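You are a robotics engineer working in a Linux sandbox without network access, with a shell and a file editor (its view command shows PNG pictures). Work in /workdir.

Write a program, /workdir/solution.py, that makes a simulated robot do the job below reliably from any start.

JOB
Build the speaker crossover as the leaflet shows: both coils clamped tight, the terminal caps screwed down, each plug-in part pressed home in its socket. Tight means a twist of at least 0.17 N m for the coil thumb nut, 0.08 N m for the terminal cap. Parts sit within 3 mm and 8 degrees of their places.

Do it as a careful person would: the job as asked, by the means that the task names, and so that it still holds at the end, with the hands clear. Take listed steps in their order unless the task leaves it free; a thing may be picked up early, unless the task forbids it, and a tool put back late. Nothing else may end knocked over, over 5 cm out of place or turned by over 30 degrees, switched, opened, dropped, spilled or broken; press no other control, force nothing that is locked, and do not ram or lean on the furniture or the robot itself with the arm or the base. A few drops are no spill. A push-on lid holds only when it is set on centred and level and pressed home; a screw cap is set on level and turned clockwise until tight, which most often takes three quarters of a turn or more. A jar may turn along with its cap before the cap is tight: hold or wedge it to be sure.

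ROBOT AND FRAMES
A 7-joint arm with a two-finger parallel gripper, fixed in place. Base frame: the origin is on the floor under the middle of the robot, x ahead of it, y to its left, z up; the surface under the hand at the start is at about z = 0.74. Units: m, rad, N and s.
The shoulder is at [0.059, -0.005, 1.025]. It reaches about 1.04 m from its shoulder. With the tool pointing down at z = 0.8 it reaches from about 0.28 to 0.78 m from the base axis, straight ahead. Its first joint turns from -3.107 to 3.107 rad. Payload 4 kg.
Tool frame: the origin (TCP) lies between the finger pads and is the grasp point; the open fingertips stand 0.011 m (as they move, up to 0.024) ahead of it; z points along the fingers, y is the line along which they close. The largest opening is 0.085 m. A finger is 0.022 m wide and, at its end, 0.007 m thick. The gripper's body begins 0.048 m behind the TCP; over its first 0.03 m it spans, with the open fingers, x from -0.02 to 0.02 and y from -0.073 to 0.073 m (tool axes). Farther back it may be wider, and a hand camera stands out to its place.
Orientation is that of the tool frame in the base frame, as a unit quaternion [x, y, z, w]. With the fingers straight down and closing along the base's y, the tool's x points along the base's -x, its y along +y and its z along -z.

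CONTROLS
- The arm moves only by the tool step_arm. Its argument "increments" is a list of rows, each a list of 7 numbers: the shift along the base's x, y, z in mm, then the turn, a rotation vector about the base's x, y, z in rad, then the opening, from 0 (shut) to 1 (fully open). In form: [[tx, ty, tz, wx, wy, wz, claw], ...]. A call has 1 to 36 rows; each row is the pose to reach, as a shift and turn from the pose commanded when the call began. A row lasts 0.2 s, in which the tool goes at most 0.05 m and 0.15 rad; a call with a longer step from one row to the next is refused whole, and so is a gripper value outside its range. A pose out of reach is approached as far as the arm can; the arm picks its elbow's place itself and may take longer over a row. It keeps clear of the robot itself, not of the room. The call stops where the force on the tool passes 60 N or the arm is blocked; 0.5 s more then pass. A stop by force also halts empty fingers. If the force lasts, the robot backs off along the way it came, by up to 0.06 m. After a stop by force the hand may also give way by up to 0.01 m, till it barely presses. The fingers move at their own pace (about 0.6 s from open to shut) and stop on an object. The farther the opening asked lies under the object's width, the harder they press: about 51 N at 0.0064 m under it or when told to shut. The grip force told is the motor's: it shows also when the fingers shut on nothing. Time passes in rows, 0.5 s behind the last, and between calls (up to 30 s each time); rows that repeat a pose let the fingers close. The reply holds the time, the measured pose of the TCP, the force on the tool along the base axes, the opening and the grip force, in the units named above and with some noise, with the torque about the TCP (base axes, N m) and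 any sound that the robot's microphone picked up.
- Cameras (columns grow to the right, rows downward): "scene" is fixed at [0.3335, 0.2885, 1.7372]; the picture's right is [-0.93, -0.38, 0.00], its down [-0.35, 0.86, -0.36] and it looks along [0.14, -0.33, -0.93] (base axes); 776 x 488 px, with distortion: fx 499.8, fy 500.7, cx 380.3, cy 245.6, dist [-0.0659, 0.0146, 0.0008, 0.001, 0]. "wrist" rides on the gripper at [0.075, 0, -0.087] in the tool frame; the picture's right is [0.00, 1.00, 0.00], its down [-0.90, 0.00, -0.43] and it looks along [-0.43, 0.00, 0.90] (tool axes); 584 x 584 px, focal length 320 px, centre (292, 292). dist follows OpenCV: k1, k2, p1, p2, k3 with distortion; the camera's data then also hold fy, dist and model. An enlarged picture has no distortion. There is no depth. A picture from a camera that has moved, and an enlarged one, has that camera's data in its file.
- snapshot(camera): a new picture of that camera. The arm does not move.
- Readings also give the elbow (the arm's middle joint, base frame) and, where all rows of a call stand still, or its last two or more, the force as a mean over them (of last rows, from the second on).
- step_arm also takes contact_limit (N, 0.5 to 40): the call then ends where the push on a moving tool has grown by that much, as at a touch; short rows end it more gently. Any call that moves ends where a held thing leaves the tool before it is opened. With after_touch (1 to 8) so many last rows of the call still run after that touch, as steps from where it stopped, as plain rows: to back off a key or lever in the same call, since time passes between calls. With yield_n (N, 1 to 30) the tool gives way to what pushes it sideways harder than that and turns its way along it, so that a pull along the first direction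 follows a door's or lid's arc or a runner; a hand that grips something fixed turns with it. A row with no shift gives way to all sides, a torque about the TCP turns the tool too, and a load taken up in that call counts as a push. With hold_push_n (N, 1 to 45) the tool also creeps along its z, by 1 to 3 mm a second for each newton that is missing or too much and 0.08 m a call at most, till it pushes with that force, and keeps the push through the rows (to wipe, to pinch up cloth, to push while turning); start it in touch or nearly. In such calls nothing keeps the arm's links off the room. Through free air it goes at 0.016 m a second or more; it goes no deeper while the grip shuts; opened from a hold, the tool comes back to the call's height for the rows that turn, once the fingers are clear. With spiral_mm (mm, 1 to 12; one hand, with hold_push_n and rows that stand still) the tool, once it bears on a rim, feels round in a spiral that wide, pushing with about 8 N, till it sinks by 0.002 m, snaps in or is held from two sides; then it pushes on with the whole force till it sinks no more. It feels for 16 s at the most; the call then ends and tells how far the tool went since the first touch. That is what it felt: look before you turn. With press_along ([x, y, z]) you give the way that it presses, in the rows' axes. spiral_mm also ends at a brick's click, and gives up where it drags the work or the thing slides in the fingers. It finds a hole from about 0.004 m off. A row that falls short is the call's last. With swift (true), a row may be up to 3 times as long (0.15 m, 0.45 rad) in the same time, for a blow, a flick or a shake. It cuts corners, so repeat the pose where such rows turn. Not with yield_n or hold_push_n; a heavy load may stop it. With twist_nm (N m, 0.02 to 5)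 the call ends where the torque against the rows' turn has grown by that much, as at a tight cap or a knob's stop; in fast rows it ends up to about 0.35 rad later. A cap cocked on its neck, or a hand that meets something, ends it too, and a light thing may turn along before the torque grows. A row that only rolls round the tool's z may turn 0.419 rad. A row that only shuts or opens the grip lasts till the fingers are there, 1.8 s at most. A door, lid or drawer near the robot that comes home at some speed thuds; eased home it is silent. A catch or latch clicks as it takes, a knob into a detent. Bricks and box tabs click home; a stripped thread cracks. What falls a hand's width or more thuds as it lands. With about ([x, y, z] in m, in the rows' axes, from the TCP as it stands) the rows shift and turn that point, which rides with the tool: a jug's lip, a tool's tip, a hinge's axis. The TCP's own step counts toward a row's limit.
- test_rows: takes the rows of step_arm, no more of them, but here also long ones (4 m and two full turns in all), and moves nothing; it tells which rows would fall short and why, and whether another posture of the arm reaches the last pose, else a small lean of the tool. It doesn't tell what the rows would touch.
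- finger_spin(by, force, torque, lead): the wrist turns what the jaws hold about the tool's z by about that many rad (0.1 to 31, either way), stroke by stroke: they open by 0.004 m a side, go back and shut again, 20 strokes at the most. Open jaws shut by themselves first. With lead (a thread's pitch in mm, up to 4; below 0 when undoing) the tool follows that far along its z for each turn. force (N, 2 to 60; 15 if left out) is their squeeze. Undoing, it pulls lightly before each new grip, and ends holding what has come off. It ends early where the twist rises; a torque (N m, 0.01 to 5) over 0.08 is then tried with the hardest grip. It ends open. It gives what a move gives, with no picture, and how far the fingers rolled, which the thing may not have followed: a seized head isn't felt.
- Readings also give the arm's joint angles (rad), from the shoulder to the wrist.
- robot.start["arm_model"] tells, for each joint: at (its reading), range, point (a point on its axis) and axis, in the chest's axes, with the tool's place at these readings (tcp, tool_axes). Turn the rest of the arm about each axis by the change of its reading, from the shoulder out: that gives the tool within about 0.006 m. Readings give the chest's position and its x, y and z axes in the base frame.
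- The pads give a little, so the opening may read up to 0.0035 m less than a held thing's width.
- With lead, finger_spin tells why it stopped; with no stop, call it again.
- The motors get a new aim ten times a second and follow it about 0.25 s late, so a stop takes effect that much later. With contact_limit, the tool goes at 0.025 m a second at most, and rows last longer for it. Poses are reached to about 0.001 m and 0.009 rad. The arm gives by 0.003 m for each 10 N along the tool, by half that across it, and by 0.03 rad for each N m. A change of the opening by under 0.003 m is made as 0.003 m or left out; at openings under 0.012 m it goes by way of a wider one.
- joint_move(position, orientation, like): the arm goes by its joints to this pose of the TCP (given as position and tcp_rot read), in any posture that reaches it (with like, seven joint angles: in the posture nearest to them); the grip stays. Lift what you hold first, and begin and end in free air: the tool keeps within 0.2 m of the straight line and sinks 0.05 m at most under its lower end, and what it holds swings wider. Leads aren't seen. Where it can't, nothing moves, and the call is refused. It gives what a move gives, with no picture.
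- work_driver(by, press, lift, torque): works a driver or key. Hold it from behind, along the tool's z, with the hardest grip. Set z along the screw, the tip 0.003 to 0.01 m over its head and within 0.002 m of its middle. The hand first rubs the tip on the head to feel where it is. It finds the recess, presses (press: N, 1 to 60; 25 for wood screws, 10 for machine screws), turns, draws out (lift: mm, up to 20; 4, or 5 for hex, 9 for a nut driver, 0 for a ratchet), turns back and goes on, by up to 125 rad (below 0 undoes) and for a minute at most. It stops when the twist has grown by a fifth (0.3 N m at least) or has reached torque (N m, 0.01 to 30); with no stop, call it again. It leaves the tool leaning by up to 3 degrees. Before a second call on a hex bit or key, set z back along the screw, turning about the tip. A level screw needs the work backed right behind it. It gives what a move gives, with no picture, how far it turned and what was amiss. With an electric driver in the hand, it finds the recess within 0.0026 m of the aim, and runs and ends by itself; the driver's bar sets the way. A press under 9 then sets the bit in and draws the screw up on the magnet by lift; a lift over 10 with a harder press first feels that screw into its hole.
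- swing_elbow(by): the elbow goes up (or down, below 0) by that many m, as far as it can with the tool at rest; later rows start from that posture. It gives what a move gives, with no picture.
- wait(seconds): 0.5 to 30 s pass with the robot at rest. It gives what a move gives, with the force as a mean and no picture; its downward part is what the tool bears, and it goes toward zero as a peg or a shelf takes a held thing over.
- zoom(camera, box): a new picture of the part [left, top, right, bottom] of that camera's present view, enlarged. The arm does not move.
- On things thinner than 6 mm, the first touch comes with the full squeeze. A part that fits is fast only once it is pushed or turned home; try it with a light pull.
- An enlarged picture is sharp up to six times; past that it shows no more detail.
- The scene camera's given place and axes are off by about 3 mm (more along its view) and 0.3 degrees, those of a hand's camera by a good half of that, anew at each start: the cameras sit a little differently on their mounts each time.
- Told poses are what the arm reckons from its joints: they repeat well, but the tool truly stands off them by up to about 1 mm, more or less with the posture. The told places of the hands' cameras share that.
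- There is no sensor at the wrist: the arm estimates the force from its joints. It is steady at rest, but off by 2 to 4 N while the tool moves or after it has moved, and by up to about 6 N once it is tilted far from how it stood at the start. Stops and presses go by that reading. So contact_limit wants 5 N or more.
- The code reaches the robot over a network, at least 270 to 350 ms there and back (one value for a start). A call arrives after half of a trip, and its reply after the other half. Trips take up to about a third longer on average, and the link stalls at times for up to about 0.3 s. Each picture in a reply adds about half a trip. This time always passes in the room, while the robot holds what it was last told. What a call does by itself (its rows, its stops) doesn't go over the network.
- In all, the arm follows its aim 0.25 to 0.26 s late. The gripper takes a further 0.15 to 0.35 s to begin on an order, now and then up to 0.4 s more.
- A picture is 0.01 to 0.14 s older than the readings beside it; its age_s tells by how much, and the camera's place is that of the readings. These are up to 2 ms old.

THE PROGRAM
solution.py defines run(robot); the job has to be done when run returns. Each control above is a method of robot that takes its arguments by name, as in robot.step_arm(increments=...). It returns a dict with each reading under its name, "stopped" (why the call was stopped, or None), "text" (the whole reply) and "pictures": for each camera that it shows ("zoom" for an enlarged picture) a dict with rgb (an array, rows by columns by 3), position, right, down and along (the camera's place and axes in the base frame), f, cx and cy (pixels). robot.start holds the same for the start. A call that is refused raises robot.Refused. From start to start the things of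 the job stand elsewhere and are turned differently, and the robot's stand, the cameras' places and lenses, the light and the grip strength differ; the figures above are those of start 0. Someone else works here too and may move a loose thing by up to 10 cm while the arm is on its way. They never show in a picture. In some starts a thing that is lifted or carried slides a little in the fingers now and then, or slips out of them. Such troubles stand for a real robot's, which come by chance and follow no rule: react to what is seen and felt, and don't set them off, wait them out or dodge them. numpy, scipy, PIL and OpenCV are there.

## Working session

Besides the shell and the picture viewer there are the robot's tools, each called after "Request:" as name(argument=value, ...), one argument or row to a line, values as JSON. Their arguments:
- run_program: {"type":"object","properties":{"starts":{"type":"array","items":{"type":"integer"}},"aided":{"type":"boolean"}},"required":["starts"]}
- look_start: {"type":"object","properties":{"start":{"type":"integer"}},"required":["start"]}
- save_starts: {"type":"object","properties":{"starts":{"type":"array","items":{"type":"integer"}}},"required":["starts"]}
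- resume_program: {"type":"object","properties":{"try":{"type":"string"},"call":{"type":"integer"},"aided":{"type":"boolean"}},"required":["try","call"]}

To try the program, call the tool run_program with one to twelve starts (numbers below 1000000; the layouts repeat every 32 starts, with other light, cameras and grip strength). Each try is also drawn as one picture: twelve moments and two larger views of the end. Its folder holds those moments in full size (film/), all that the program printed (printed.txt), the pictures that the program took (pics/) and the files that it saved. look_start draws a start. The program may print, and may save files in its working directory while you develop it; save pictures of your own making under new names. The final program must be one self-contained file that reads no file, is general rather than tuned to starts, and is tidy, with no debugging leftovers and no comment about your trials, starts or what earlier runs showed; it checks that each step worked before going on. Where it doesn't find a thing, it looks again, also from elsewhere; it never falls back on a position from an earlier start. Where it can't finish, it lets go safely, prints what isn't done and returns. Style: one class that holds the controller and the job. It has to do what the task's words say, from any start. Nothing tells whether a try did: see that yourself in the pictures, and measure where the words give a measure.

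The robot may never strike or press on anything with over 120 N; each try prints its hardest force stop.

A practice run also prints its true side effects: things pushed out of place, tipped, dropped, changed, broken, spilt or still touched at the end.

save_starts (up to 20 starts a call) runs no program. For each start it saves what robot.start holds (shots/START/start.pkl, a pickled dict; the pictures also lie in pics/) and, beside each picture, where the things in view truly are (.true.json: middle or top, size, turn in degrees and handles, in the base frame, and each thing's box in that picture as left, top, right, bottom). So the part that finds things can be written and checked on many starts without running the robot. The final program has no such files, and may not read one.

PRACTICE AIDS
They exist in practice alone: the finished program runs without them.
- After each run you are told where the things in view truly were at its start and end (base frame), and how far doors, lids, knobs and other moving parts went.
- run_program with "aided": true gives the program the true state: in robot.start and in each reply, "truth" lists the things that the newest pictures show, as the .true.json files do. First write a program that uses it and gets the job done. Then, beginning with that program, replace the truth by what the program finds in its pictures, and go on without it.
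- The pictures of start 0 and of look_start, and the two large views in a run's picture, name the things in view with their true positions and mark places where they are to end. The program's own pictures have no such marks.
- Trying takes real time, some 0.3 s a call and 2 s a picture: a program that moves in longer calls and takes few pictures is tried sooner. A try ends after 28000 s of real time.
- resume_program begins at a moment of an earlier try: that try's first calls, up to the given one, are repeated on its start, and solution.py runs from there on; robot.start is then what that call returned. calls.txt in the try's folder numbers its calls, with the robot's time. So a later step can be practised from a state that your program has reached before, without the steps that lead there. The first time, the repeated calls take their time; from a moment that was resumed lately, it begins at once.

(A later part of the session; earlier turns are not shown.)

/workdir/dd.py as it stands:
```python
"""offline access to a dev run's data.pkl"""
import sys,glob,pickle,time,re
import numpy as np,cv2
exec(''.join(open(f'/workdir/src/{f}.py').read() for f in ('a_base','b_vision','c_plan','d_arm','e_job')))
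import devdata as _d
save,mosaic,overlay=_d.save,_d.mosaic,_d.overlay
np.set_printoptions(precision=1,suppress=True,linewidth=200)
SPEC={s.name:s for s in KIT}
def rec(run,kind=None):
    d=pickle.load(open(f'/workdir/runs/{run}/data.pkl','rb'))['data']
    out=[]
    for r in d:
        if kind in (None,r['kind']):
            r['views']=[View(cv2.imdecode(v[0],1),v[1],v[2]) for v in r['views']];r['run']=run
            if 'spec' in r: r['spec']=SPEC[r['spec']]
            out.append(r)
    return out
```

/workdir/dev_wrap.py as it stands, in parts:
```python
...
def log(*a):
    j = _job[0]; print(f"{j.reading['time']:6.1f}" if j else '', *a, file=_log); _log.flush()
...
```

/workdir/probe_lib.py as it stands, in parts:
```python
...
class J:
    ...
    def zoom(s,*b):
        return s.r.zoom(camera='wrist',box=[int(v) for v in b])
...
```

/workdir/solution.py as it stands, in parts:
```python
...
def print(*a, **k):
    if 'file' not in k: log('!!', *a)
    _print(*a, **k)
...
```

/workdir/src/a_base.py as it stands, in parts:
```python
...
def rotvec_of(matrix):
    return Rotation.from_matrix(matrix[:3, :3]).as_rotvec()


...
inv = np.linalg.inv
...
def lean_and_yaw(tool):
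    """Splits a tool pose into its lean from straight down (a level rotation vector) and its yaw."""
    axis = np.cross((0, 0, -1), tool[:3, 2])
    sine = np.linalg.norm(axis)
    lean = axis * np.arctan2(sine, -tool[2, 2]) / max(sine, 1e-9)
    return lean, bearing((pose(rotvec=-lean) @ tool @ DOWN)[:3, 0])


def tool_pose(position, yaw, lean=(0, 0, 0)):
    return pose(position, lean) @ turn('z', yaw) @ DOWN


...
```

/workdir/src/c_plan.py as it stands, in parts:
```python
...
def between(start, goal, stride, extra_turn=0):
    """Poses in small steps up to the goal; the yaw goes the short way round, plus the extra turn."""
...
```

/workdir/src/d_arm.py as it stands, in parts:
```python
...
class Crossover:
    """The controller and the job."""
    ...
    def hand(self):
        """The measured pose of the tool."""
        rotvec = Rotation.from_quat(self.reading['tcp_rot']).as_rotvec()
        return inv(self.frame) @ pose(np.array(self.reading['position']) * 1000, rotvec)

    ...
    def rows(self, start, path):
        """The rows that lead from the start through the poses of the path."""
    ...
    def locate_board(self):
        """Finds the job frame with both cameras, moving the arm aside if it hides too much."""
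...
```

View /workdir/pics/a.png

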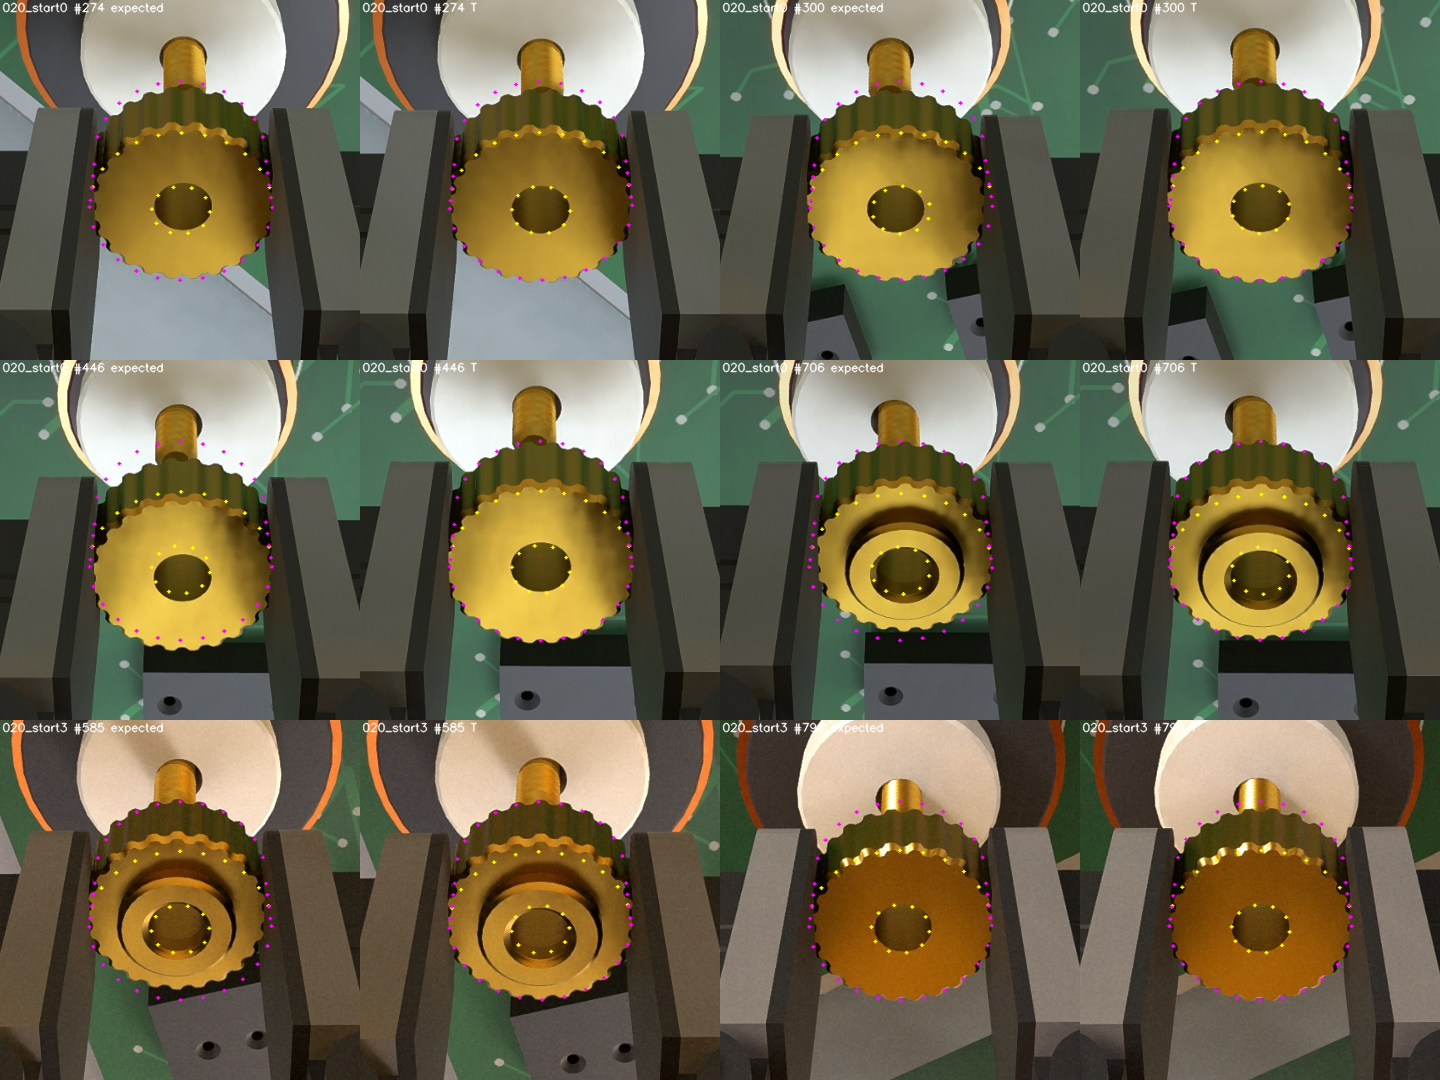

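```bash
cd /workdir; for s in 3 9 15 11 7; do echo == $s; grep -B4 "fingers met" runs/020_start$s/log.txt | grep -v -e '^--' -e "off before" | sed 's/  */ /g;s/ x\[[^]]*\]//' | cut -c1-150 | head -32; done
```

```text
== 3
 235.4 seen [-291.3 28.5 22.1] z[-0.00 0.00 1.00] [0.47 0.31] flat err[-0.1 0.2 0.2] tilt0
 235.4 grip [-290.7 27.2 35.3] z[-0.10 0.24 -0.97] lean15 open14 direct=False strain0.0
 241.6 #144 step_a 10 [-290.4 26.0 31.8] F[-0 -2 4] w66.4 g0 
 241.6 !! large coil: the fingers met something
 300.5 seen [-289.8 27.8 22.1] z[-0.00 0.00 1.00] [0.50 0.29] flat err[0.2 0.4 0.2] tilt0
 300.5 grip [-288.8 26.9 35.3] z[-0.19 0.18 -0.97] lean15 open14 direct=False strain0.0
 306.9 #186 step_a 10 [-287.7 25.0 31.9] F[-0 -1 3] w66.4 g0 
 306.9 !! large coil: the fingers met something
 418.1 seen [-217.9 80.2 20.1] z[-0.00 -0.00 1.00] [0.45 0.48] flat err[0.1 -0.6 0.2] tilt0
 418.1 grip [-217.2 77.7 37.4] z[-0.07 0.25 -0.97] lean15 open14 direct=False strain0.0
 424.5 #268 step_a 10 [-215.9 76.7 34.5] F[-1 -2 2] w52.0 g0 
 424.5 !! small coil: the fingers met something
 482.1 seen [-218.1 79.8 20.1] z[-0.00 0.00 1.00] [0.44 0.45] flat err[-0.1 0.0 0.2] tilt0
 482.1 grip [-216.2 78.1 37.4] z[-0.19 0.18 -0.97] lean15 open14 direct=False strain0.0
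 488.9 #310 step_a 10 [-216.2 77.4 34.3] F[0 -2 2] w52.4 g0 
 488.9 !! small coil: the fingers met something
 496.8 seen [-218.2 79.7 20.1] z[-0.00 -0.00 1.00] [0.43 0.42] flat err[-0.3 -0.1 0.2] tilt0
 496.8 grip [-219.1 75.4 38.1] z[0.07 0.34 -0.94] lean20 open14 direct=False strain0.0
 503.9 #320 step_a 10 [-217.8 75.0 34.6] F[1 -1 4] w52.4 g0 
 503.9 !! small coil: the fingers met something
1510.3 seen [-75.5 177.5 10.6] z[-0.21 0.98 0.01] [0.54 0.34] err[-0.6 0.2 -0.4] tilt90
1510.3 grip [-70.4 159.7 25.7] z[-0.22 0.80 -0.56] lean56 open14 direct=False strain0.0
1519.5 #817 step_a 10 [-69.7 161.2 28.2] F[-1 -2 7] w36.0 g0 
1519.5 !! small coil's thumb nut: the fingers met something
== 9
 99.7 seen [-293.2 103.0 22.1] z[0.00 -0.00 1.00] [0.41 0.59] flat err[-0.1 -0.4 -0.1] tilt0
 99.7 grip [-290.1 98.1 36.2] z[-0.27 0.42 -0.87] lean30 open14 direct=False strain0.0
 108.2 #57 step_a 10 [-289.6 97.0 31.9] F[3 -3 -1] w66.4 g0 
 108.2 !! large coil: the fingers met something
 115.8 seen [-293.4 102.9 22.1] z[0.00 -0.00 1.00] [0.45 0.61] flat err[-0.2 -0.4 -0.1] tilt0
 115.8 grip [-287.2 99.6 35.6] z[-0.51 0.27 -0.82] lean35 open14 direct=False strain0.0
 124.9 #67 step_a 10 [-287.2 98.5 32.4] F[4 0 -1] w66.4 g0 
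 124.9 !! large coil: the fingers met something
 133.1 seen [-293.1 103.0 22.1] z[0.00 -0.00 1.00] [0.42 0.60] flat err[0.0 -0.3 -0.1] tilt0
 133.1 grip [-292.8 96.0 35.6] z[-0.03 0.57 -0.82] lean35 open14 direct=False strain0.2
 141.9 #77 step_a 10 [-291.9 95.1 32.4] F[3 -2 0] w66.4 g0 
 141.9 !! large coil: the fingers met something
 150.1 seen [-293.3 103.2 22.1] z[0.00 -0.00 1.00] [0.40 0.60] flat err[-0.2 -0.2 -0.1] tilt0
 150.1 grip [-287.1 99.9 35.6] z[-0.51 0.27 -0.82] lean35 open14 direct=False strain0.0
 161.6 #87 step_a 10 [-286.4 98.5 31.3] F[3 -1 -2] w66.4 g0 
 161.6 !! large coil: the fingers met something
 200.9 seen [-254.5 28.0 22.1] z[0.00 -0.00 1.00] [0.41 0.53] flat err[-0.7 0.2 -0.1] tilt0
 200.9 grip [-253.9 26.7 35.3] z[-0.11 0.24 -0.97] lean15 open14 direct=False strain0.0
 209.2 #113 step_a 10 [-253.5 24.8 31.6] F[1 -2 0] w66.0 g0 
 209.2 !! large coil: the fingers met something
 241.4 seen [-253.8 27.9 22.1] z[0.00 -0.00 1.00] [0.39 0.53] flat err[-0.0 0.1 -0.1] tilt0
 241.4 grip [-252.7 27.0 35.3] z[-0.21 0.16 -0.97] lean15 open14 direct=False strain0.0
 248.4 #139 step_a 10 [-252.0 25.6 32.3] F[1 -2 -2] w66.0 g0 
 248.4 !! large coil: the fingers met something
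 256.1 seen [-254.3 27.9 22.1] z[0.00 -0.00 1.00] [0.45 0.53] flat err[-0.5 0.1 -0.1] tilt0
 256.1 grip [-254.7 24.6 37.0] z[0.04 0.34 -0.94] lean20 open14 direct=False strain0.0
 263.5 #149 step_a 10 [-254.5 24.1 34.3] F[2 -2 2] w66.0 g0 
 263.5 !! large coil: the fingers met something
 271.0 seen [-254.1 27.8 22.1] z[0.00 -0.00 1.00] [0.41 0.54] flat err[-0.3 0.0 -0.1] tilt0
 271.0 grip [-250.9 27.4 37.0] z[-0.34 0.04 -0.94] lean20 open14 direct=False strain0.0
 279.1 #159 step_a 10 [-250.6 25.9 33.0] F[4 -2 -1] w66.0 g0 
 279.1 !! large coil: the fingers met something
== 15
 126.3 seen [-218.0 80.8 22.1] z[-0.00 -0.00 1.00] [0.35 0.54] flat err[0.4 -0.6 0.2] tilt0
 126.3 grip [-218.0 80.8 33.2] z[0.00 0.00 -1.00] lean0 open14 direct=True strain0.2
 134.8 #73 step_a 10 [-217.6 79.5 30.6] F[-0 2 0] w66.2 g0 
 134.8 !! large coil: the fingers met something
 143.5 seen [-218.2 80.7 22.1] z[0.00 0.00 1.00] [0.34 0.56] flat err[0.2 -0.6 0.2] tilt0
 143.5 grip [-218.2 80.7 33.2] z[-0.00 -0.00 -1.00] lean0 open14 direct=True strain0.2
 151.7 #83 step_a 10 [-217.7 79.6 30.4] F[-0 1 1] w66.2 g0 
 151.7 !! large coil: the fingers met something
== 11
1884.0 seen [377.4 58.8 9.1] z[0.08 0.99 -0.08] [0.34 0.33] err[-4.9 -4.6 4.6] tilt88
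1884.0 grip [376.5 58.7 30.1] z[0.04 0.00 -1.00] lean2 open14 direct=False strain0.0
1890.8 #840 step_a 10 [376.4 58.6 32.6] F[-2 1 3] w31.6 g1 
1890.8 !! red terminal cap: the fingers met something
1920.7 seen [379.3 77.9 8.8] z[0.14 0.99 0.01] [0.32 0.30] err[-5.1 -4.4 4.3] tilt88
1920.7 grip [378.1 77.8 29.7] z[0.06 0.00 -1.00] lean3 open6 direct=False strain0.0
1933.0 #863 step_a 10 [377.9 78.5 33.1] F[-1 -0 6] w23.6 g0 
1933.0 !! red terminal cap: the fingers met something
1961.5 seen [379.8 78.8 8.9] z[0.09 0.98 -0.16] [0.39 0.30] err[-4.9 -4.5 4.4] tilt88
1961.5 grip [379.8 78.8 25.6] z[-0.00 -0.00 -1.00] lean0 open6 direct=False strain0.0
1969.3 #885 step_a 10 [380.1 79.3 33.5] F[-1 0 1] w30.8 g0 row 8: TOUCH 
1969.3 !! red terminal cap: the fingers met something
1976.3 seen [380.5 82.2 7.3] z[0.99 -0.11 -0.06] [0.58 0.31] err[-5.5 -2.9 2.8] tilt88
1976.3 grip [380.5 82.2 25.6] z[0.00 -0.00 -1.00] lean0 open6 direct=False strain0.0
1985.7 #895 step_a 10 [381.2 83.1 31.9] F[-1 -0 1] w31.2 g0 row 8: TOUCH 
1985.7 !! red terminal cap: the fingers met something
2013.6 seen [381.4 81.6 9.1] z[0.07 0.98 -0.19] [0.30 0.42] err[-4.7 -4.4 4.6] tilt88
2013.6 grip [379.1 76.9 29.4] z[0.11 0.32 -0.94] lean20 open14 direct=False strain0.0
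2021.0 #917 step_a 10 [379.9 77.4 32.3] F[-1 -1 5] w31.6 g0 
2021.0 !! red terminal cap: the fingers met something
== 7
 322.7 seen [-290.3 80.0 15.2] z[-0.00 -0.00 1.00] [0.62 0.61] flat err[-0.6 0.0 0.8] tilt0
 322.7 grip [-290.3 80.0 36.9] z[0.00 0.00 -1.00] lean0 open14 direct=True strain0.6
 329.2 #201 step_a 10 [-289.9 78.1 33.9] F[1 -1 1] w36.4 g0 
 329.2 !! large coil's thumb nut: the fingers met something
 336.7 seen [-290.2 79.9 15.2] z[-0.00 -0.00 1.00] [0.61 0.59] flat err[-0.5 -0.1 0.8] tilt0
 336.7 grip [-290.2 79.9 36.9] z[0.00 0.00 -1.00] lean0 open14 direct=True strain0.6
 343.6 #211 step_a 10 [-289.5 79.1 34.6] F[1 0 -1] w36.4 g0 
 343.6 !! large coil's thumb nut: the fingers met something
```

```bash
cd /workdir; grep -B1 "fingers met" runs/020_start{3,9,15,7}/log.txt | grep "off before" | cut -c1-120| head -20; sed -n 50,70p runs/020_start0/calls.txt | cut -c1-260; grep -h "the commanded" -r runs/*/printed.txt | head -3 | cut -c1-600
```

```text
runs/020_start3/log.txt- 241.6       off before [0.1 1.4 35.5] after [0.3 -1.2 -3.5]
runs/020_start3/log.txt- 306.9       off before [-1.2 1.3 34.4] after [1.1 -1.8 -3.4]
runs/020_start3/log.txt- 424.5       off before [-1.0 1.9 34.7] after [1.3 -1.0 -2.9]
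runs/020_start3/log.txt- 488.9       off before [-0.4 0.9 34.7] after [-0.0 -0.7 -3.1]
runs/020_start3/log.txt- 503.9       off before [-0.8 0.7 35.7] after [1.3 -0.4 -3.5]
runs/020_start3/log.txt-1519.5       off before [2.6 0.2 32.2] after [0.7 1.4 2.5]
runs/020_start9/log.txt- 108.2       off before [-0.2 1.5 36.3] after [0.5 -1.0 -4.3]
runs/020_start9/log.txt- 124.9       off before [1.4 0.8 32.3] after [-0.0 -1.1 -3.2]
runs/020_start9/log.txt- 141.9       off before [-0.6 0.3 32.9] after [0.9 -0.9 -3.2]
runs/020_start9/log.txt- 161.6       off before [0.0 1.9 35.5] after [0.7 -1.4 -4.3]
runs/020_start9/log.txt- 209.2       off before [-0.1 1.9 35.2] after [0.5 -1.9 -3.7]
runs/020_start9/log.txt- 248.4       off before [-0.0 0.9 34.1] after [0.6 -1.4 -3.0]
runs/020_start9/log.txt- 263.5       off before [0.2 1.3 34.8] after [0.1 -0.6 -2.7]
runs/020_start9/log.txt- 279.1       off before [-0.4 1.0 35.5] after [0.2 -1.5 -4.0]
runs/020_start9/log.txt- 323.0       off before [-0.4 1.2 35.3] after [0.4 -1.0 -3.6]
runs/020_start9/log.txt- 413.4       off before [-0.6 1.6 35.1] after [0.1 -1.3 -2.9]
runs/020_start15/log.txt- 134.8       off before [-0.1 1.4 33.9] after [0.4 -1.3 -2.6]
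runs/020_start15/log.txt- 151.7       off before [-0.4 0.8 34.9] after [0.4 -1.2 -2.8]
runs/020_start7/log.txt- 329.2       off before [0.6 1.6 35.5] after [0.4 -1.9 -3.1]
runs/020_start7/log.txt- 343.6       off before [-0.1 1.1 34.1] after [0.7 -0.8 -2.4]
50 100.2 s step_arm
51 100.6 s zoom
52 101.4 s test_rows
53 103.7 s step_arm
54 104.0 s zoom
55 107.7 s test_rows
56 110.0 s step_arm
57 112.5 s step_arm
58 114.6 s step_arm
59 116.1 s step_arm
60 116.5 s test_rows
61 119.0 s step_arm
62 119.3 s zoom
63 121.3 s step_arm
64 122.4 s step_arm
65 123.5 s step_arm
66 126.9 s step_arm
67 129.2 s step_arm
68 130.8 s step_arm
69 131.2 s test_rows
70 132.9 s step_arm
move time: 8.0 | position: [0.4699, 0.2203, 0.773] | tcp_rot: [-0.655, 0.756, -0.001, -0.002] | wrist_force: [0.3, 1.1, 0.8] | wrist_torque: [-0.14, -0.12, 0.21] | width: 0.0 | gripper_force: 41.2 | stopped in row 10: the force on the tool changed by as much as was asked; the commanded pose now lies on the row's line, as far along as the tool got
move time: 17.0 | position: [0.4699, 0.2202, 0.7729] | tcp_rot: [-0.655, 0.756, -0.001, -0.002] | wrist_force: [0.7, 0.6, 0.6] | wrist_torque: [-0.15, -0.1, 0.15] | width: 0.03 | gripper_force: 0.0 | stopped in row 10: the force on the tool changed by as much as was asked; the commanded pose now lies on the row's line, as far along as the tool got
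move time: 25.2 | position: [0.47, 0.2199, 0.7693] | tcp_rot: [-0.655, 0.756, -0.001, -0.002] | wrist_force: [1.1, -0.7, 2.8] | wrist_torque: [0.01, 0.17, 0.11] | width: 0.0548 | gripper_force: 0.0 | stopped in row 10: the force on the tool changed by as much as was asked; the commanded pose now lies on the row's line, as far along as the tool got
```

```bash
cd /workdir; cat probe_lib.py | head -70; cat pr.sh
```

```text
import numpy as np, time
from scipy.spatial.transform import Rotation as Rot
D=Rot.from_quat([0,1,0,0])
Z=lambda a:Rot.from_euler('z',a,degrees=True)
Y=lambda a:Rot.from_euler('y',a,degrees=True)
X=lambda a:Rot.from_euler('x',a,degrees=True)
class J:
    def __init__(s,robot):
        s.r=robot; s.p=np.array(robot.start['position']); s.R=Rot.from_quat(robot.start['tcp_rot']); s.g=1.0
    def move(s,p,R,g=None,hold=0,step=0.04,**kw):
        g=s.g if g is None else g
        d=np.array(p)-s.p; w=(R*s.R.inv()).as_rotvec()
        n=int(max(np.linalg.norm(d)/step,np.linalg.norm(w)/0.14))+1
        rows=[[*(d*1000*(i+1)/n),*(w*(i+1)/n),g] for i in range(n)]
        rows+=[rows[-1]]*hold
        t=time.time()
        r=s.r.step_arm(increments=[[float(v) for v in x] for x in rows],**kw)
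        s.show(r,'move')
        s.p=np.array(p,float);s.R=R;s.g=g
        if r['stopped']: s.p=np.array(r['position'])
        return r
    def show(s,r,tag):
        print(tag,' | '.join(l for l in r['text'].split('\n') if not l.startswith(('chest','elbow','joint'))))
    def grip(s,w):
        return s.move(s.p,s.R,w/0.085)
    def zoom(s,*b):
        return s.r.zoom(camera='wrist',box=[int(v) for v in b])
    def snap(s):
        return s.r.snapshot(camera='wrist')
def tip(w): return 0.0105+np.sqrt(0.0571**2-(w/2-0.0049)**2)-0.043
def BD(u,v,z):
    return np.array([0.55444,-0.00783,z])+Z(-98).apply([u/1000,v/1000,0])
def proj(pic,P):
    d=np.array(P)-pic['position']; z=d@pic['along']
    return np.array([pic['cx']+pic['f']*(d@pic['right'])/z, pic['cy']+pic['f']*(d@pic['down'])/z])
def look(j,c,h=60):
    R=j.R
    cam={'position':j.p+R.apply([0.075,0,-0.087]),'right':R.apply([0,1,0]),'down':R.apply([-.903,0,-.4296]),'along':R.apply([-.4296,0,.903]),'f':319.6,'cx':292,'cy':292}
    q=np.clip(proj(cam,c),h,584-h)
    return j.zoom(q[0]-h,q[1]-h,q[0]+h,q[1]+h)
def truth(r,*names):
    for t in r.get('truth',[]):
        if any(n in t['name'] for n in names): print('   T',t['name'],t['centre'],t['yaw'],t['tilt'],t['foot_top_z'])
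#!/bin/bash
d=${1:-$(ls -d runs/* | tail -1)}
cat $d/printed.txt | sed 's/tcp_rot: //;s/position: //;s/wrist_//g;s/gripper_//;s/the force on the tool changed.*got/TOUCH/' | cut -c1-${W:-240}
```

```bash
cd /workdir
cat src/a_base.py src/b_vision.py src/c_plan.py src/d_arm.py > solution.py; cat >> solution.py <<'E'

def run(robot):
    np.set_printoptions(precision=2,suppress=True)
    j=Crossover(robot); j.locate_board()
    aim=j.hand
    def go(goal,stride,tag,n=3,**k):
        nonlocal aim
        path=between(aim,goal,stride)
        j.reading=robot.step_arm(increments=j.rows(aim,path),**k); aim=goal
        s=f"{tag} {j.reading['time']:.1f} {(j.hand-aim)[:3,3]} r{np.degrees(np.linalg.norm(rotvec_of(j.hand@inv(aim)))):.2f}"
        for i in range(n):
            j.reading=robot.wait(seconds=0.5); s+=f" | {j.reading['time']:.1f} {(j.hand-aim)[:3,3]}"
        print(s, f"r{np.degrees(np.linalg.norm(rotvec_of(j.hand@inv(aim)))):.2f}", j.reading['stopped'])
    y=lean_and_yaw(aim)[1]
    for p,yy in (((-290,30),40),((0,-40),80),((250,-100),20)):
        go(tool_pose((*p,200),y+yy),45,'travel',0)
        go(tool_pose((*p,130),y+yy),40,'down')
        go(tool_pose((*p,120),y+yy),8,'10mm')
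        go(tool_pose((p[0]+1,p[1],120),y+yy),8,'1mm')
        go(tool_pose((p[0]+1,p[1],100),y+yy),4,'feel',contact_limit=8)
    r=robot.zoom(camera='wrist',box=[100,100,300,300]); print(list(r))
E
```

```text
(no output)
```

Request:
run_program(
  starts=[3,9],
)

```text
start 3: the program ran to its end; ended at 72 s after 52 calls; force stops 0; side effects: none; picture: runs/021_start3/film.png
truly, at the start (base frame, m): large copper coil middle [0.682, 0.38, 0.762], turned -120.0 degrees; coil clamp disc middle [0.501, 0.451, 0.753], turned 90.0 degrees; small copper coil middle [0.769, 0.347, 0.755], turned -37.0 degrees; coil clamp disc middle [0.391, 0.367, 0.744], turned 120.0 degrees; coil thumb nut middle [0.587, 0.364, 0.755], turned -85.0 degrees; coil thumb nut middle [0.441, 0.459, 0.755], turned -173.0 degrees; terminal cap middle [0.501, 0.249, 0.758], turned 178.0 degrees; terminal cap middle [0.459, 0.273, 0.758], turned 70.0 degrees; bass capacitor middle [0.759, 0.017, 0.753], turned -131.0 degrees; midrange capacitor middle [0.663, -0.068, 0.758], turned -1.0 degrees; film capacitor middle [0.678, -0.129, 0.756], turned 169.0 degrees; cement resistor middle [0.449, -0.104, 0.767], turned 63.0 degrees; cement resistor middle [0.452, -0.18, 0.754], turned 168.0 degrees; speaker relay middle [0.383, 0.054, 0.755], turned 82.0 degrees; speaker fuse middle [0.439, 0.147, 0.754], turned 122.0 degrees; grey job board middle [0.551, 0.13, 0.749], turned -97.0 degrees
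truly, at the end (base frame, m): large copper coil middle [0.682, 0.38, 0.762], turned -120.0 degrees; coil clamp disc middle [0.501, 0.451, 0.753], turned 90.0 degrees; small copper coil middle [0.769, 0.347, 0.755], turned -37.0 degrees; coil clamp disc middle [0.391, 0.367, 0.744], turned 120.0 degrees; coil thumb nut middle [0.587, 0.364, 0.755], turned -85.0 degrees; coil thumb nut middle [0.441, 0.459, 0.755], turned -173.0 degrees; terminal cap middle [0.501, 0.249, 0.758], turned 178.0 degrees; terminal cap middle [0.459, 0.273, 0.758], turned 70.0 degrees; bass capacitor middle [0.759, 0.017, 0.753], turned -131.0 degrees; midrange capacitor middle [0.663, -0.068, 0.758], turned -1.0 degrees; film capacitor middle [0.678, -0.129, 0.756], turned 169.0 degrees; cement resistor middle [0.449, -0.104, 0.767], turned 63.0 degrees; cement resistor middle [0.452, -0.18, 0.754], turned 168.0 degrees; speaker relay middle [0.383, 0.054, 0.755], turned 82.0 degrees; speaker fuse middle [0.439, 0.147, 0.754], turned 122.0 degrees; grey job board middle [0.551, 0.13, 0.749], turned -97.0 degrees
travel 3.5 [ 11.69 -49.36   9.9 ] r5.92 r5.92 None
down 4.8 [ 11.67 -49.26  10.4 ] r5.92 | 6.1 [ 11.67 -49.26  10.1 ] | 7.4 [ 11.77 -49.25  10.  ] | 8.7 [ 11.77 -49.25  10.  ] r5.92 None
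10mm 9.9 [ 11.55 -49.08  10.1 ] r5.92 | 11.1 [ 11.55 -49.08  10.3 ] | 12.4 [ 11.55 -49.08  10.3 ] | 13.7 [ 11.55 -49.08  10.3 ] r5.92 None
1mm 14.7 [ 11.17 -48.4   10.3 ] r5.92 | 16.0 [ 11.08 -48.51  10.4 ] | 17.3 [ 11.07 -48.41  10.4 ] | 18.6 [ 10.98 -48.52  10.4 ] r5.92 None
feel 20.6 [ 11.11 -48.71  10.2 ] r5.92 | 21.8 [ 11.02 -48.82  10.1 ] | 23.1 [ 11.02 -48.82  10.1 ] | 24.4 [ 11.02 -48.82  10.1 ] r5.92 None
travel 27.3 [ -5.56 -46.02   4.6 ] r8.65 r8.65 None
down 28.5 [ -6.01 -46.48   3.4 ] r8.56 | 29.8 [ -6.02 -46.38   3.9 ] | 31.0 [ -6.3  -46.51   4.  ] | 32.3 [ -6.3  -46.51   4.  ] r8.56 None
10mm 33.5 [ -5.92 -46.37   4.3 ] r8.56 | 34.8 [ -5.92 -46.37   4.3 ] | 36.1 [ -5.92 -46.37   4.3 ] | 37.4 [ -5.92 -46.37   4.3 ] r8.56 None
1mm 38.4 [ -5.42 -46.28   4.  ] r8.56 | 39.7 [ -5.42 -46.28   4.  ] | 40.9 [ -5.42 -46.28   4.  ] | 42.2 [ -5.42 -46.28   4.  ] r8.56 None
feel 44.2 [ -6.   -46.45   4.  ] r8.56 | 45.5 [ -6.2  -46.48   4.  ] | 46.8 [ -6.2  -46.48   4.  ] | 48.1 [ -6.2  -46.48   4.  ] r8.56 None
travel 50.6 [ -5.34 -46.37   4.3 ] r8.41 r8.41 None
down 51.8 [ -5.51 -46.6    3.6 ] r8.41 | 53.1 [ -5.4  -46.68   4.  ] | 54.4 [ -5.4  -46.68   4.  ] | 55.6 [ -5.4  -46.68   4.  ] r8.41 None
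10mm 56.9 [ -5.61 -46.61   4.  ] r8.41 | 58.1 [ -5.42 -46.49   4.4 ] | 59.4 [ -5.42 -46.49   4.3 ] | 60.7 [ -5.42 -46.49   4.3 ] r8.41 None
1mm 61.7 [ -5.59 -45.88   4.4 ] r8.41 | 63.0 [ -5.79 -45.9    4.3 ] | 64.3 [ -5.79 -45.9    4.3 ] | 65.5 [ -5.79 -45.9    4.3 ] r8.41 None
feel 67.5 [ -5.98 -46.03   3.5 ] r8.41 | 68.8 [ -5.68 -45.99   3.8 ] | 70.1 [ -5.78 -46.     3.8 ] | 71.4 [ -5.78 -46.     3.8 ] r8.41 None
['stopped', 'text', '2.92 times; it has an f, cx and cy of its own', 'pictures']

start 9: the program ran to its end; ended at 78 s after 52 calls; force stops 0; side effects: none; picture: runs/021_start9/film.png
truly, at the start (base frame, m): large copper coil middle [0.796, 0.349, 0.762], turned 177.0 degrees; coil clamp disc middle [0.524, 0.257, 0.753], turned -86.0 degrees; small copper coil middle [0.735, 0.234, 0.76], turned 59.0 degrees; coil clamp disc middle [0.463, 0.187, 0.753], turned 173.0 degrees; coil thumb nut middle [0.79, 0.415, 0.75], turned -5.0 degrees; coil thumb nut middle [0.47, 0.027, 0.755], turned -87.0 degrees; terminal cap middle [0.634, 0.242, 0.758], turned 22.0 degrees; terminal cap middle [0.457, 0.304, 0.758], turned 86.0 degrees; bass capacitor middle [0.68, -0.114, 0.762], turned 59.0 degrees; midrange capacitor middle [0.555, -0.139, 0.758], turned 138.0 degrees; film capacitor middle [0.628, -0.229, 0.756], turned 118.0 degrees; cement resistor middle [0.475, 0.235, 0.754], turned -134.0 degrees; cement resistor middle [0.394, -0.143, 0.754], turned 159.0 degrees; speaker relay middle [0.398, -0.081, 0.755], turned -88.0 degrees; speaker fuse middle [0.49, -0.263, 0.749], turned -131.0 degrees; grey job board middle [0.581, 0.094, 0.749], turned -102.0 degrees
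truly, at the end (base frame, m): large copper coil middle [0.796, 0.349, 0.762], turned 177.0 degrees; coil clamp disc middle [0.524, 0.257, 0.753], turned -86.0 degrees; small copper coil middle [0.735, 0.234, 0.76], turned 59.0 degrees; coil clamp disc middle [0.463, 0.187, 0.753], turned 173.0 degrees; coil thumb nut middle [0.79, 0.415, 0.75], turned -5.0 degrees; coil thumb nut middle [0.47, 0.027, 0.755], turned -87.0 degrees; terminal cap middle [0.634, 0.242, 0.758], turned 22.0 degrees; terminal cap middle [0.457, 0.304, 0.758], turned 86.0 degrees; bass capacitor middle [0.68, -0.114, 0.762], turned 59.0 degrees; midrange capacitor middle [0.555, -0.139, 0.758], turned 138.0 degrees; film capacitor middle [0.628, -0.229, 0.756], turned 118.0 degrees; cement resistor middle [0.475, 0.235, 0.754], turned -134.0 degrees; cement resistor middle [0.394, -0.143, 0.754], turned 159.0 degrees; speaker relay middle [0.398, -0.081, 0.755], turned -88.0 degrees; speaker fuse middle [0.49, -0.263, 0.749], turned -131.0 degrees; grey job board middle [0.581, 0.094, 0.749], turned -102.0 degrees
travel 4.4 [ 62.23 -38.23  16.  ] r7.48 r7.48 None
down 5.7 [ 62.82 -38.11  16.4 ] r7.62 | 7.0 [ 62.94 -38.19  16.1 ] | 8.4 [ 62.94 -38.19  16.2 ] | 9.8 [ 62.94 -38.19  16.2 ] r7.62 None
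10mm 11.1 [ 63.08 -38.36  16.1 ] r7.62 | 12.5 [ 62.79 -38.42  16.6 ] | 13.9 [ 62.79 -38.42  16.5 ] | 15.3 [ 62.79 -38.42  16.5 ] r7.62 None
1mm 16.4 [ 62.9  -37.88  16.3 ] r7.62 | 17.8 [ 62.8 -37.9  16.4] | 19.2 [ 62.8 -37.9  16.4] | 20.6 [ 62.8 -37.9  16.4] r7.62 None
feel 22.7 [ 62.88 -37.78  16.  ] r7.62 | 24.2 [ 62.7  -37.92  16.3 ] | 25.6 [ 62.7  -37.92  16.3 ] | 26.9 [ 62.68 -37.83  16.3 ] r7.62 None
travel 29.3 [-40.47 -14.4  -20.  ] r22.14 r22.14 None
down 30.7 [-41.33 -14.69 -19.6 ] r22.24 | 32.1 [-41.31 -14.79 -19.8 ] | 33.5 [-41.31 -14.79 -19.7 ] | 34.9 [-41.31 -14.79 -19.7 ] r22.25 None
10mm 36.1 [-40.42 -14.19 -20.1 ] r22.25 | 37.6 [-40.59 -14.33 -19.9 ] | 39.0 [-40.61 -14.23 -19.8 ] | 40.4 [-40.61 -14.23 -19.9 ] r22.25 None
1mm 41.5 [-41.61 -14.23 -19.8 ] r22.25 | 42.9 [-41.61 -14.23 -19.8 ] | 44.3 [-41.61 -14.23 -19.9 ] | 45.7 [-41.61 -14.23 -19.8 ] r22.25 None
feel 47.7 [-40.73 -14.55 -20.  ] r22.25 | 49.2 [-40.75 -14.45 -19.5 ] | 50.6 [-40.73 -14.55 -19.6 ] | 52.0 [-40.75 -14.45 -19.6 ] r22.25 None
travel 54.7 [-39.99 -15.05 -19.8 ] r22.41 r22.41 None
down 56.0 [-40.8  -14.61 -20.4 ] r22.30 | 57.4 [-40.76 -14.8  -19.7 ] | 58.8 [-40.76 -14.8  -19.8 ] | 60.2 [-40.76 -14.8  -19.8 ] r22.30 None
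10mm 61.5 [-40.68 -14.69 -19.8 ] r22.30 | 62.9 [-40.76 -14.8  -19.7 ] | 64.3 [-40.76 -14.8  -19.7 ] | 65.7 [-40.76 -14.8  -19.7 ] r22.30 None
1mm 66.8 [-40.65 -14.26 -19.8 ] r22.30 | 68.2 [-40.82 -14.4  -19.8 ] | 69.7 [-40.82 -14.4  -19.8 ] | 71.0 [-40.82 -14.4  -19.8 ] r22.30 None
feel 73.2 [-40.78 -14.6  -19.5 ] r22.30 | 74.5 [-40.8 -14.5 -19.4] | 75.9 [-40.8 -14.5 -19.4] | 77.3 [-40.8 -14.5 -19.4] r22.30 None
['stopped', 'text', '2.92 times; it has an f, cx and cy of its own', 'pictures']
```

```bash
cd /workdir; cat > lg.sh <<'E'
#!/bin/bash
# lg.sh RUN FROM_TIME TO_TIME
awk -v a=$2 -v b=$3 '$1>=a && $1<=b' runs/$1/log.txt | grep -v "off before" | sed 's/  */ /g;s/ x\[[^]]*\]//;s/step_a //;s/-0\.00/0/g;s/0\.00/0/g;s/ strain0.0//' | cut -c1-${W:-150}
E
chmod +x lg.sh; ./lg.sh 020_start11 60 370; echo; ./lg.sh 020_start0 1590 1760
```

```text
 67.3 found 0[-278 124] 1[-288 -13] 2[-353 54] 3[-36 -237] 4[-358 -52] 5[-114 -145] 6[-226 -245] 7[-130 -214] 8[-67 -117] 9[178 -109] 10[377 -52] 11[3
 106.1 seen [-278.0 125.3 19.4] z[-0.02 0.24 0.97] [0.44 0.47] err[1.6 0.4 -0.1] tilt16
 106.1 grip [-277.6 124.4 34.5] z[-0.05 0.19 -0.98] lean11 open14 direct=False
 113.7 #57 10 [-277.7 124.5 34.7] F[-2 -1 -1] w66.0 g0 
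 115.3 #58 [-277.6 124.5 35.0] F[-2 -1 -0] w52.4 g37 
 116.9 #59 set_down large coil
 122.0 #62 7 [-252.0 76.1 37.6] F[-2 -2 4] w52.4 g37 
 123.9 #63 [-252.0 76.1 37.9] F[-1 -1 1] w64.8 g0 
 132.0 seen [-253.6 80.3 22.1] z[0 0 1.00] [0.45 0.38] flat err[1.2 0.1 0.7] tilt0
 132.0 grip [-253.6 80.3 33.2] z[0 0 -1.00] lean0 open14 direct=True
 141.1 #73 10 [-254.1 80.4 32.9] F[0 -1 -1] w66.4 g0 
 142.8 #74 [-253.9 80.5 33.0] F[0 -0 -0] w52.0 g37 
 144.3 #75 [-253.9 80.1 67.5] F[0 -1 -0] w45.6 g0 row 3: the held thing left the tool 
 144.3 !! large coil: it slipped out of the fingers
 144.3 #75 free_hand large coil
 145.8 #76 survey 
 187.3 found 0[-254 81] 1[-288 -13] 2[-352 54] 3[-36 -237] 4[-114 -145] 5[-357 -52] 6[-226 -245] 7[-45 -44] 8[-67 -117] 9[178 -109] 10[377 -52] 11[381
 225.7 seen [-254.1 80.4 22.1] z[0 0 1.00] [0.38 0.40] flat err[0.6 0.2 0.7] tilt0
 225.7 grip [-254.1 80.4 33.2] z[0 0 -1.00] lean0 open14 direct=True
 233.1 #121 10 [-255.3 80.0 33.4] F[-0 -2 -1] w66.4 g0 
 235.2 #122 [-254.6 79.9 34.1] F[1 -3 0] w51.6 g28 
 236.7 #123 mount large coil
 239.6 held d [-0.8 0.5 0.7] rot [-0.3 0.4 -2.7] sc0.47/0.29 err[0.4 0.9 1.5] tilt0/1
 242.9 #128 [-79.8 31.0 92.4] F[-0 -1 -2] w51.6 g28 
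 244.2 #129 [-79.6 31.2 91.0] F[-1 -1 -3] w51.6 g28 
 247.4 #130 8 [-79.2 32.0 45.9] F[2 2 2] w51.6 g28 
 249.3 #131 [-79.1 32.0 45.9] F[1 -1 0] w56.0 g0 
 255.0 #135 7 [-80.4 48.1 70.2] F[-2 -1 6] w0.0 g37 
 255.0 proud -1.19
 256.3 #136 install small coil
 262.7 seen [-288.0 -12.9 20.1] z[0 0 1.00] [0.42 0.46] flat err[0.7 0.5 0.7] tilt0
 262.7 grip [-288.0 -12.9 36.5] z[0 0 -1.00] lean0 open14 direct=True
 269.1 #145 10 [-288.0 -13.3 35.4] F[-0 0 2] w52.0 g0 
 270.5 #146 [-287.8 -13.1 35.6] F[-0 0 2] w38.4 g37 
 272.3 #147 [-287.9 -13.8 70.9] F[0 -2 -1] w29.6 g0 row 3: the held thing left the tool 
 272.3 !! small coil: it slipped out of the fingers
 272.3 #147 free_hand small coil
 273.5 #148 survey 
 315.3 found 1[-290 -12] 2[-352 53] 3[-36 -237] 4[-114 -146] 5[-358 -52] 6[372 50] 7[-130 -214] 8[-67 -117] 9[177 -109] 10[378 -52] 11[-228 -240] 12[3
 349.2 seen [-289.5 -11.8 20.1] z[0 0 1.00] [0.39 0.43] flat err[1.0 0.4 0.7] tilt0
 349.2 grip [-289.5 -11.8 36.5] z[0 0 -1.00] lean0 open14 direct=True
 355.8 #193 10 [-289.4 -12.7 34.2] F[1 -1 1] w52.0 g0 
 357.9 #194 [-289.5 -12.6 34.7] F[1 -1 1] w38.4 g37 
 359.4 #195 mount small coil
 362.6 held d [-0.4 0.9 0.8] rot [0.5 0.1 1.4] sc0.50/0.32 err[0.7 0.7 2.0] tilt0/1
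 365.9 #200 [-8.2 29.6 89.4] F[-0 -1 -2] w38.4 g37 
 366.9 #201 [-8.3 31.3 88.3] F[-0 -0 -2] w38.4 g37 

1620.0 found 5[-49 135] 6[126 -144] 7[-221 -42] 8[189 -215] 10[297 -182] 11[325 -23] 12[172 70] 13[197 135] 14[63 160] missing ['grey resistor']
1644.8 seen [-49.5 134.9 11.7] z[-0.09 -0.99 0.06] [0.27 0.51] err[0.3 -0.2 1.1] tilt90
1644.8 grip [-50.7 134.5 32.5] z[0.06 0.02 -1.00] lean4 open14 direct=False
1651.6 #766 10 [-50.6 134.4 32.0] F[1 -1 1] w36.4 g0 
1653.1 #767 [-50.7 134.7 32.5] F[1 -1 1] w21.6 g39 
1654.7 #768 set_down small coil's thumb nut
1661.4 #771 7 [-181.0 25.9 41.9] F[-0 0 1] w21.6 g40 row 7: TOUCH 
1662.9 #772 [-181.6 26.7 41.6] F[-0 0 1] w33.6 g0 
1670.3 seen [-178.9 29.8 20.7] z[0.26 -0.97 0.05] [0.40 0.44] err[-0.2 -0.7 1.1] tilt90
1670.3 grip [-178.4 29.2 41.5] z[-0.02 0.03 -1.00] lean2 open14 direct=False
1676.4 #782 10 [-178.3 28.6 40.9] F[2 1 2] w36.4 g0 
1677.8 #783 [-178.4 28.6 41.0] F[2 1 2] w22.0 g40 
1679.3 #784 set_down small coil's thumb nut
1685.8 #787 7 [-216.5 25.6 41.3] F[0 0 3] w22.0 g39 row 7: TOUCH 
1687.3 #788 [-216.5 25.6 41.3] F[1 0 3] w33.6 g0 
1695.7 seen [-223.1 25.5 20.9] z[0.50 -0.86 0.06] [0.40 0.41] err[0.3 0.2 1.3] tilt90
1695.7 grip [-223.3 24.6 41.6] z[0.01 0.04 -1.00] lean3 open14 direct=False
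1703.6 #798 10 [-223.4 25.0 40.8] F[-0 -0 2] w36.4 g0 
1705.0 #799 [-223.4 25.1 41.3] F[-0 0 2] w21.6 g40 
1706.5 #800 set_down small coil's thumb nut
1713.0 #803 7 [-217.4 26.3 41.5] F[-0 1 2] w21.6 g40 row 8: TOUCH 
1714.4 #804 [-217.7 26.8 41.6] F[0 0 2] w33.6 g0 
1722.5 seen [-218.6 28.8 20.7] z[0.26 -0.96 0.06] [0.39 0.45] err[0.2 -0.1 1.1] tilt90
1722.5 grip [-218.8 28.1 41.5] z[0.01 0.03 -1.00] lean2 open14 direct=False
1729.0 #814 10 [-218.2 28.2 40.9] F[0 0 1] w36.4 g0 
1730.5 #815 [-218.5 28.3 42.2] F[-1 -0 3] w21.6 g39 
1732.0 #816 set_down small coil's thumb nut
1738.3 #819 7 [-216.9 26.7 42.5] F[1 0 1] w21.6 g40 row 7: TOUCH 
1739.8 #820 [-216.9 26.7 42.5] F[1 0 1] w33.6 g0 
1741.3 !! small coil's thumb nut: it cannot be turned the right way
1741.3 #821 free_hand small coil's thumb nut
1749.3 seen [-221.5 27.1 20.5] z[0.51 -0.86 0.01] [0.45 0.37] err[0.2 -0.4 0.9] tilt90
1749.3 grip [-222.4 26.7 41.3] z[0.04 0.02 -1.00] lean3 open14 direct=False
1757.2 #831 10 [-221.6 27.0 41.1] F[-1 -0 2] w35.6 g0 
1758.8 #832 [-222.5 26.8 41.1] F[1 0 2] w21.6 g40 
```

```bash
cd /workdir; cat > /tmp/v2.py <<'E'
import sys;sys.path.insert(0,'/workdir')
from dd import *
R=[r for r in rec(f'020_start11','loose') if r['spec'].kind=='cap'][:2]+[r for r in rec(f'020_start0','loose') if r['spec'].kind=='nut'][-14::2][:4]
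save(sum(([overlay(v,r['spec'],r['T'],size=330,txt=f"{r['run']} #{r['n']} tilt{r['truth']['tilt']}") for v in r['views']] for r in R),[]),4)
print(R[0]['truth'])
E
OMP_NUM_THREADS=1 python /tmp/v2.py
```

```text
{'name': 'speaker fuse', 'centre': [0.639, -0.213, 0.745], 'size': [0.03, 0.01, 0.03], 'yaw': -81.0, 'tilt': 88, 'foot_top_z': [0.739, 0.751], 'P': array([380.6,  53.5,   4.5])}
```

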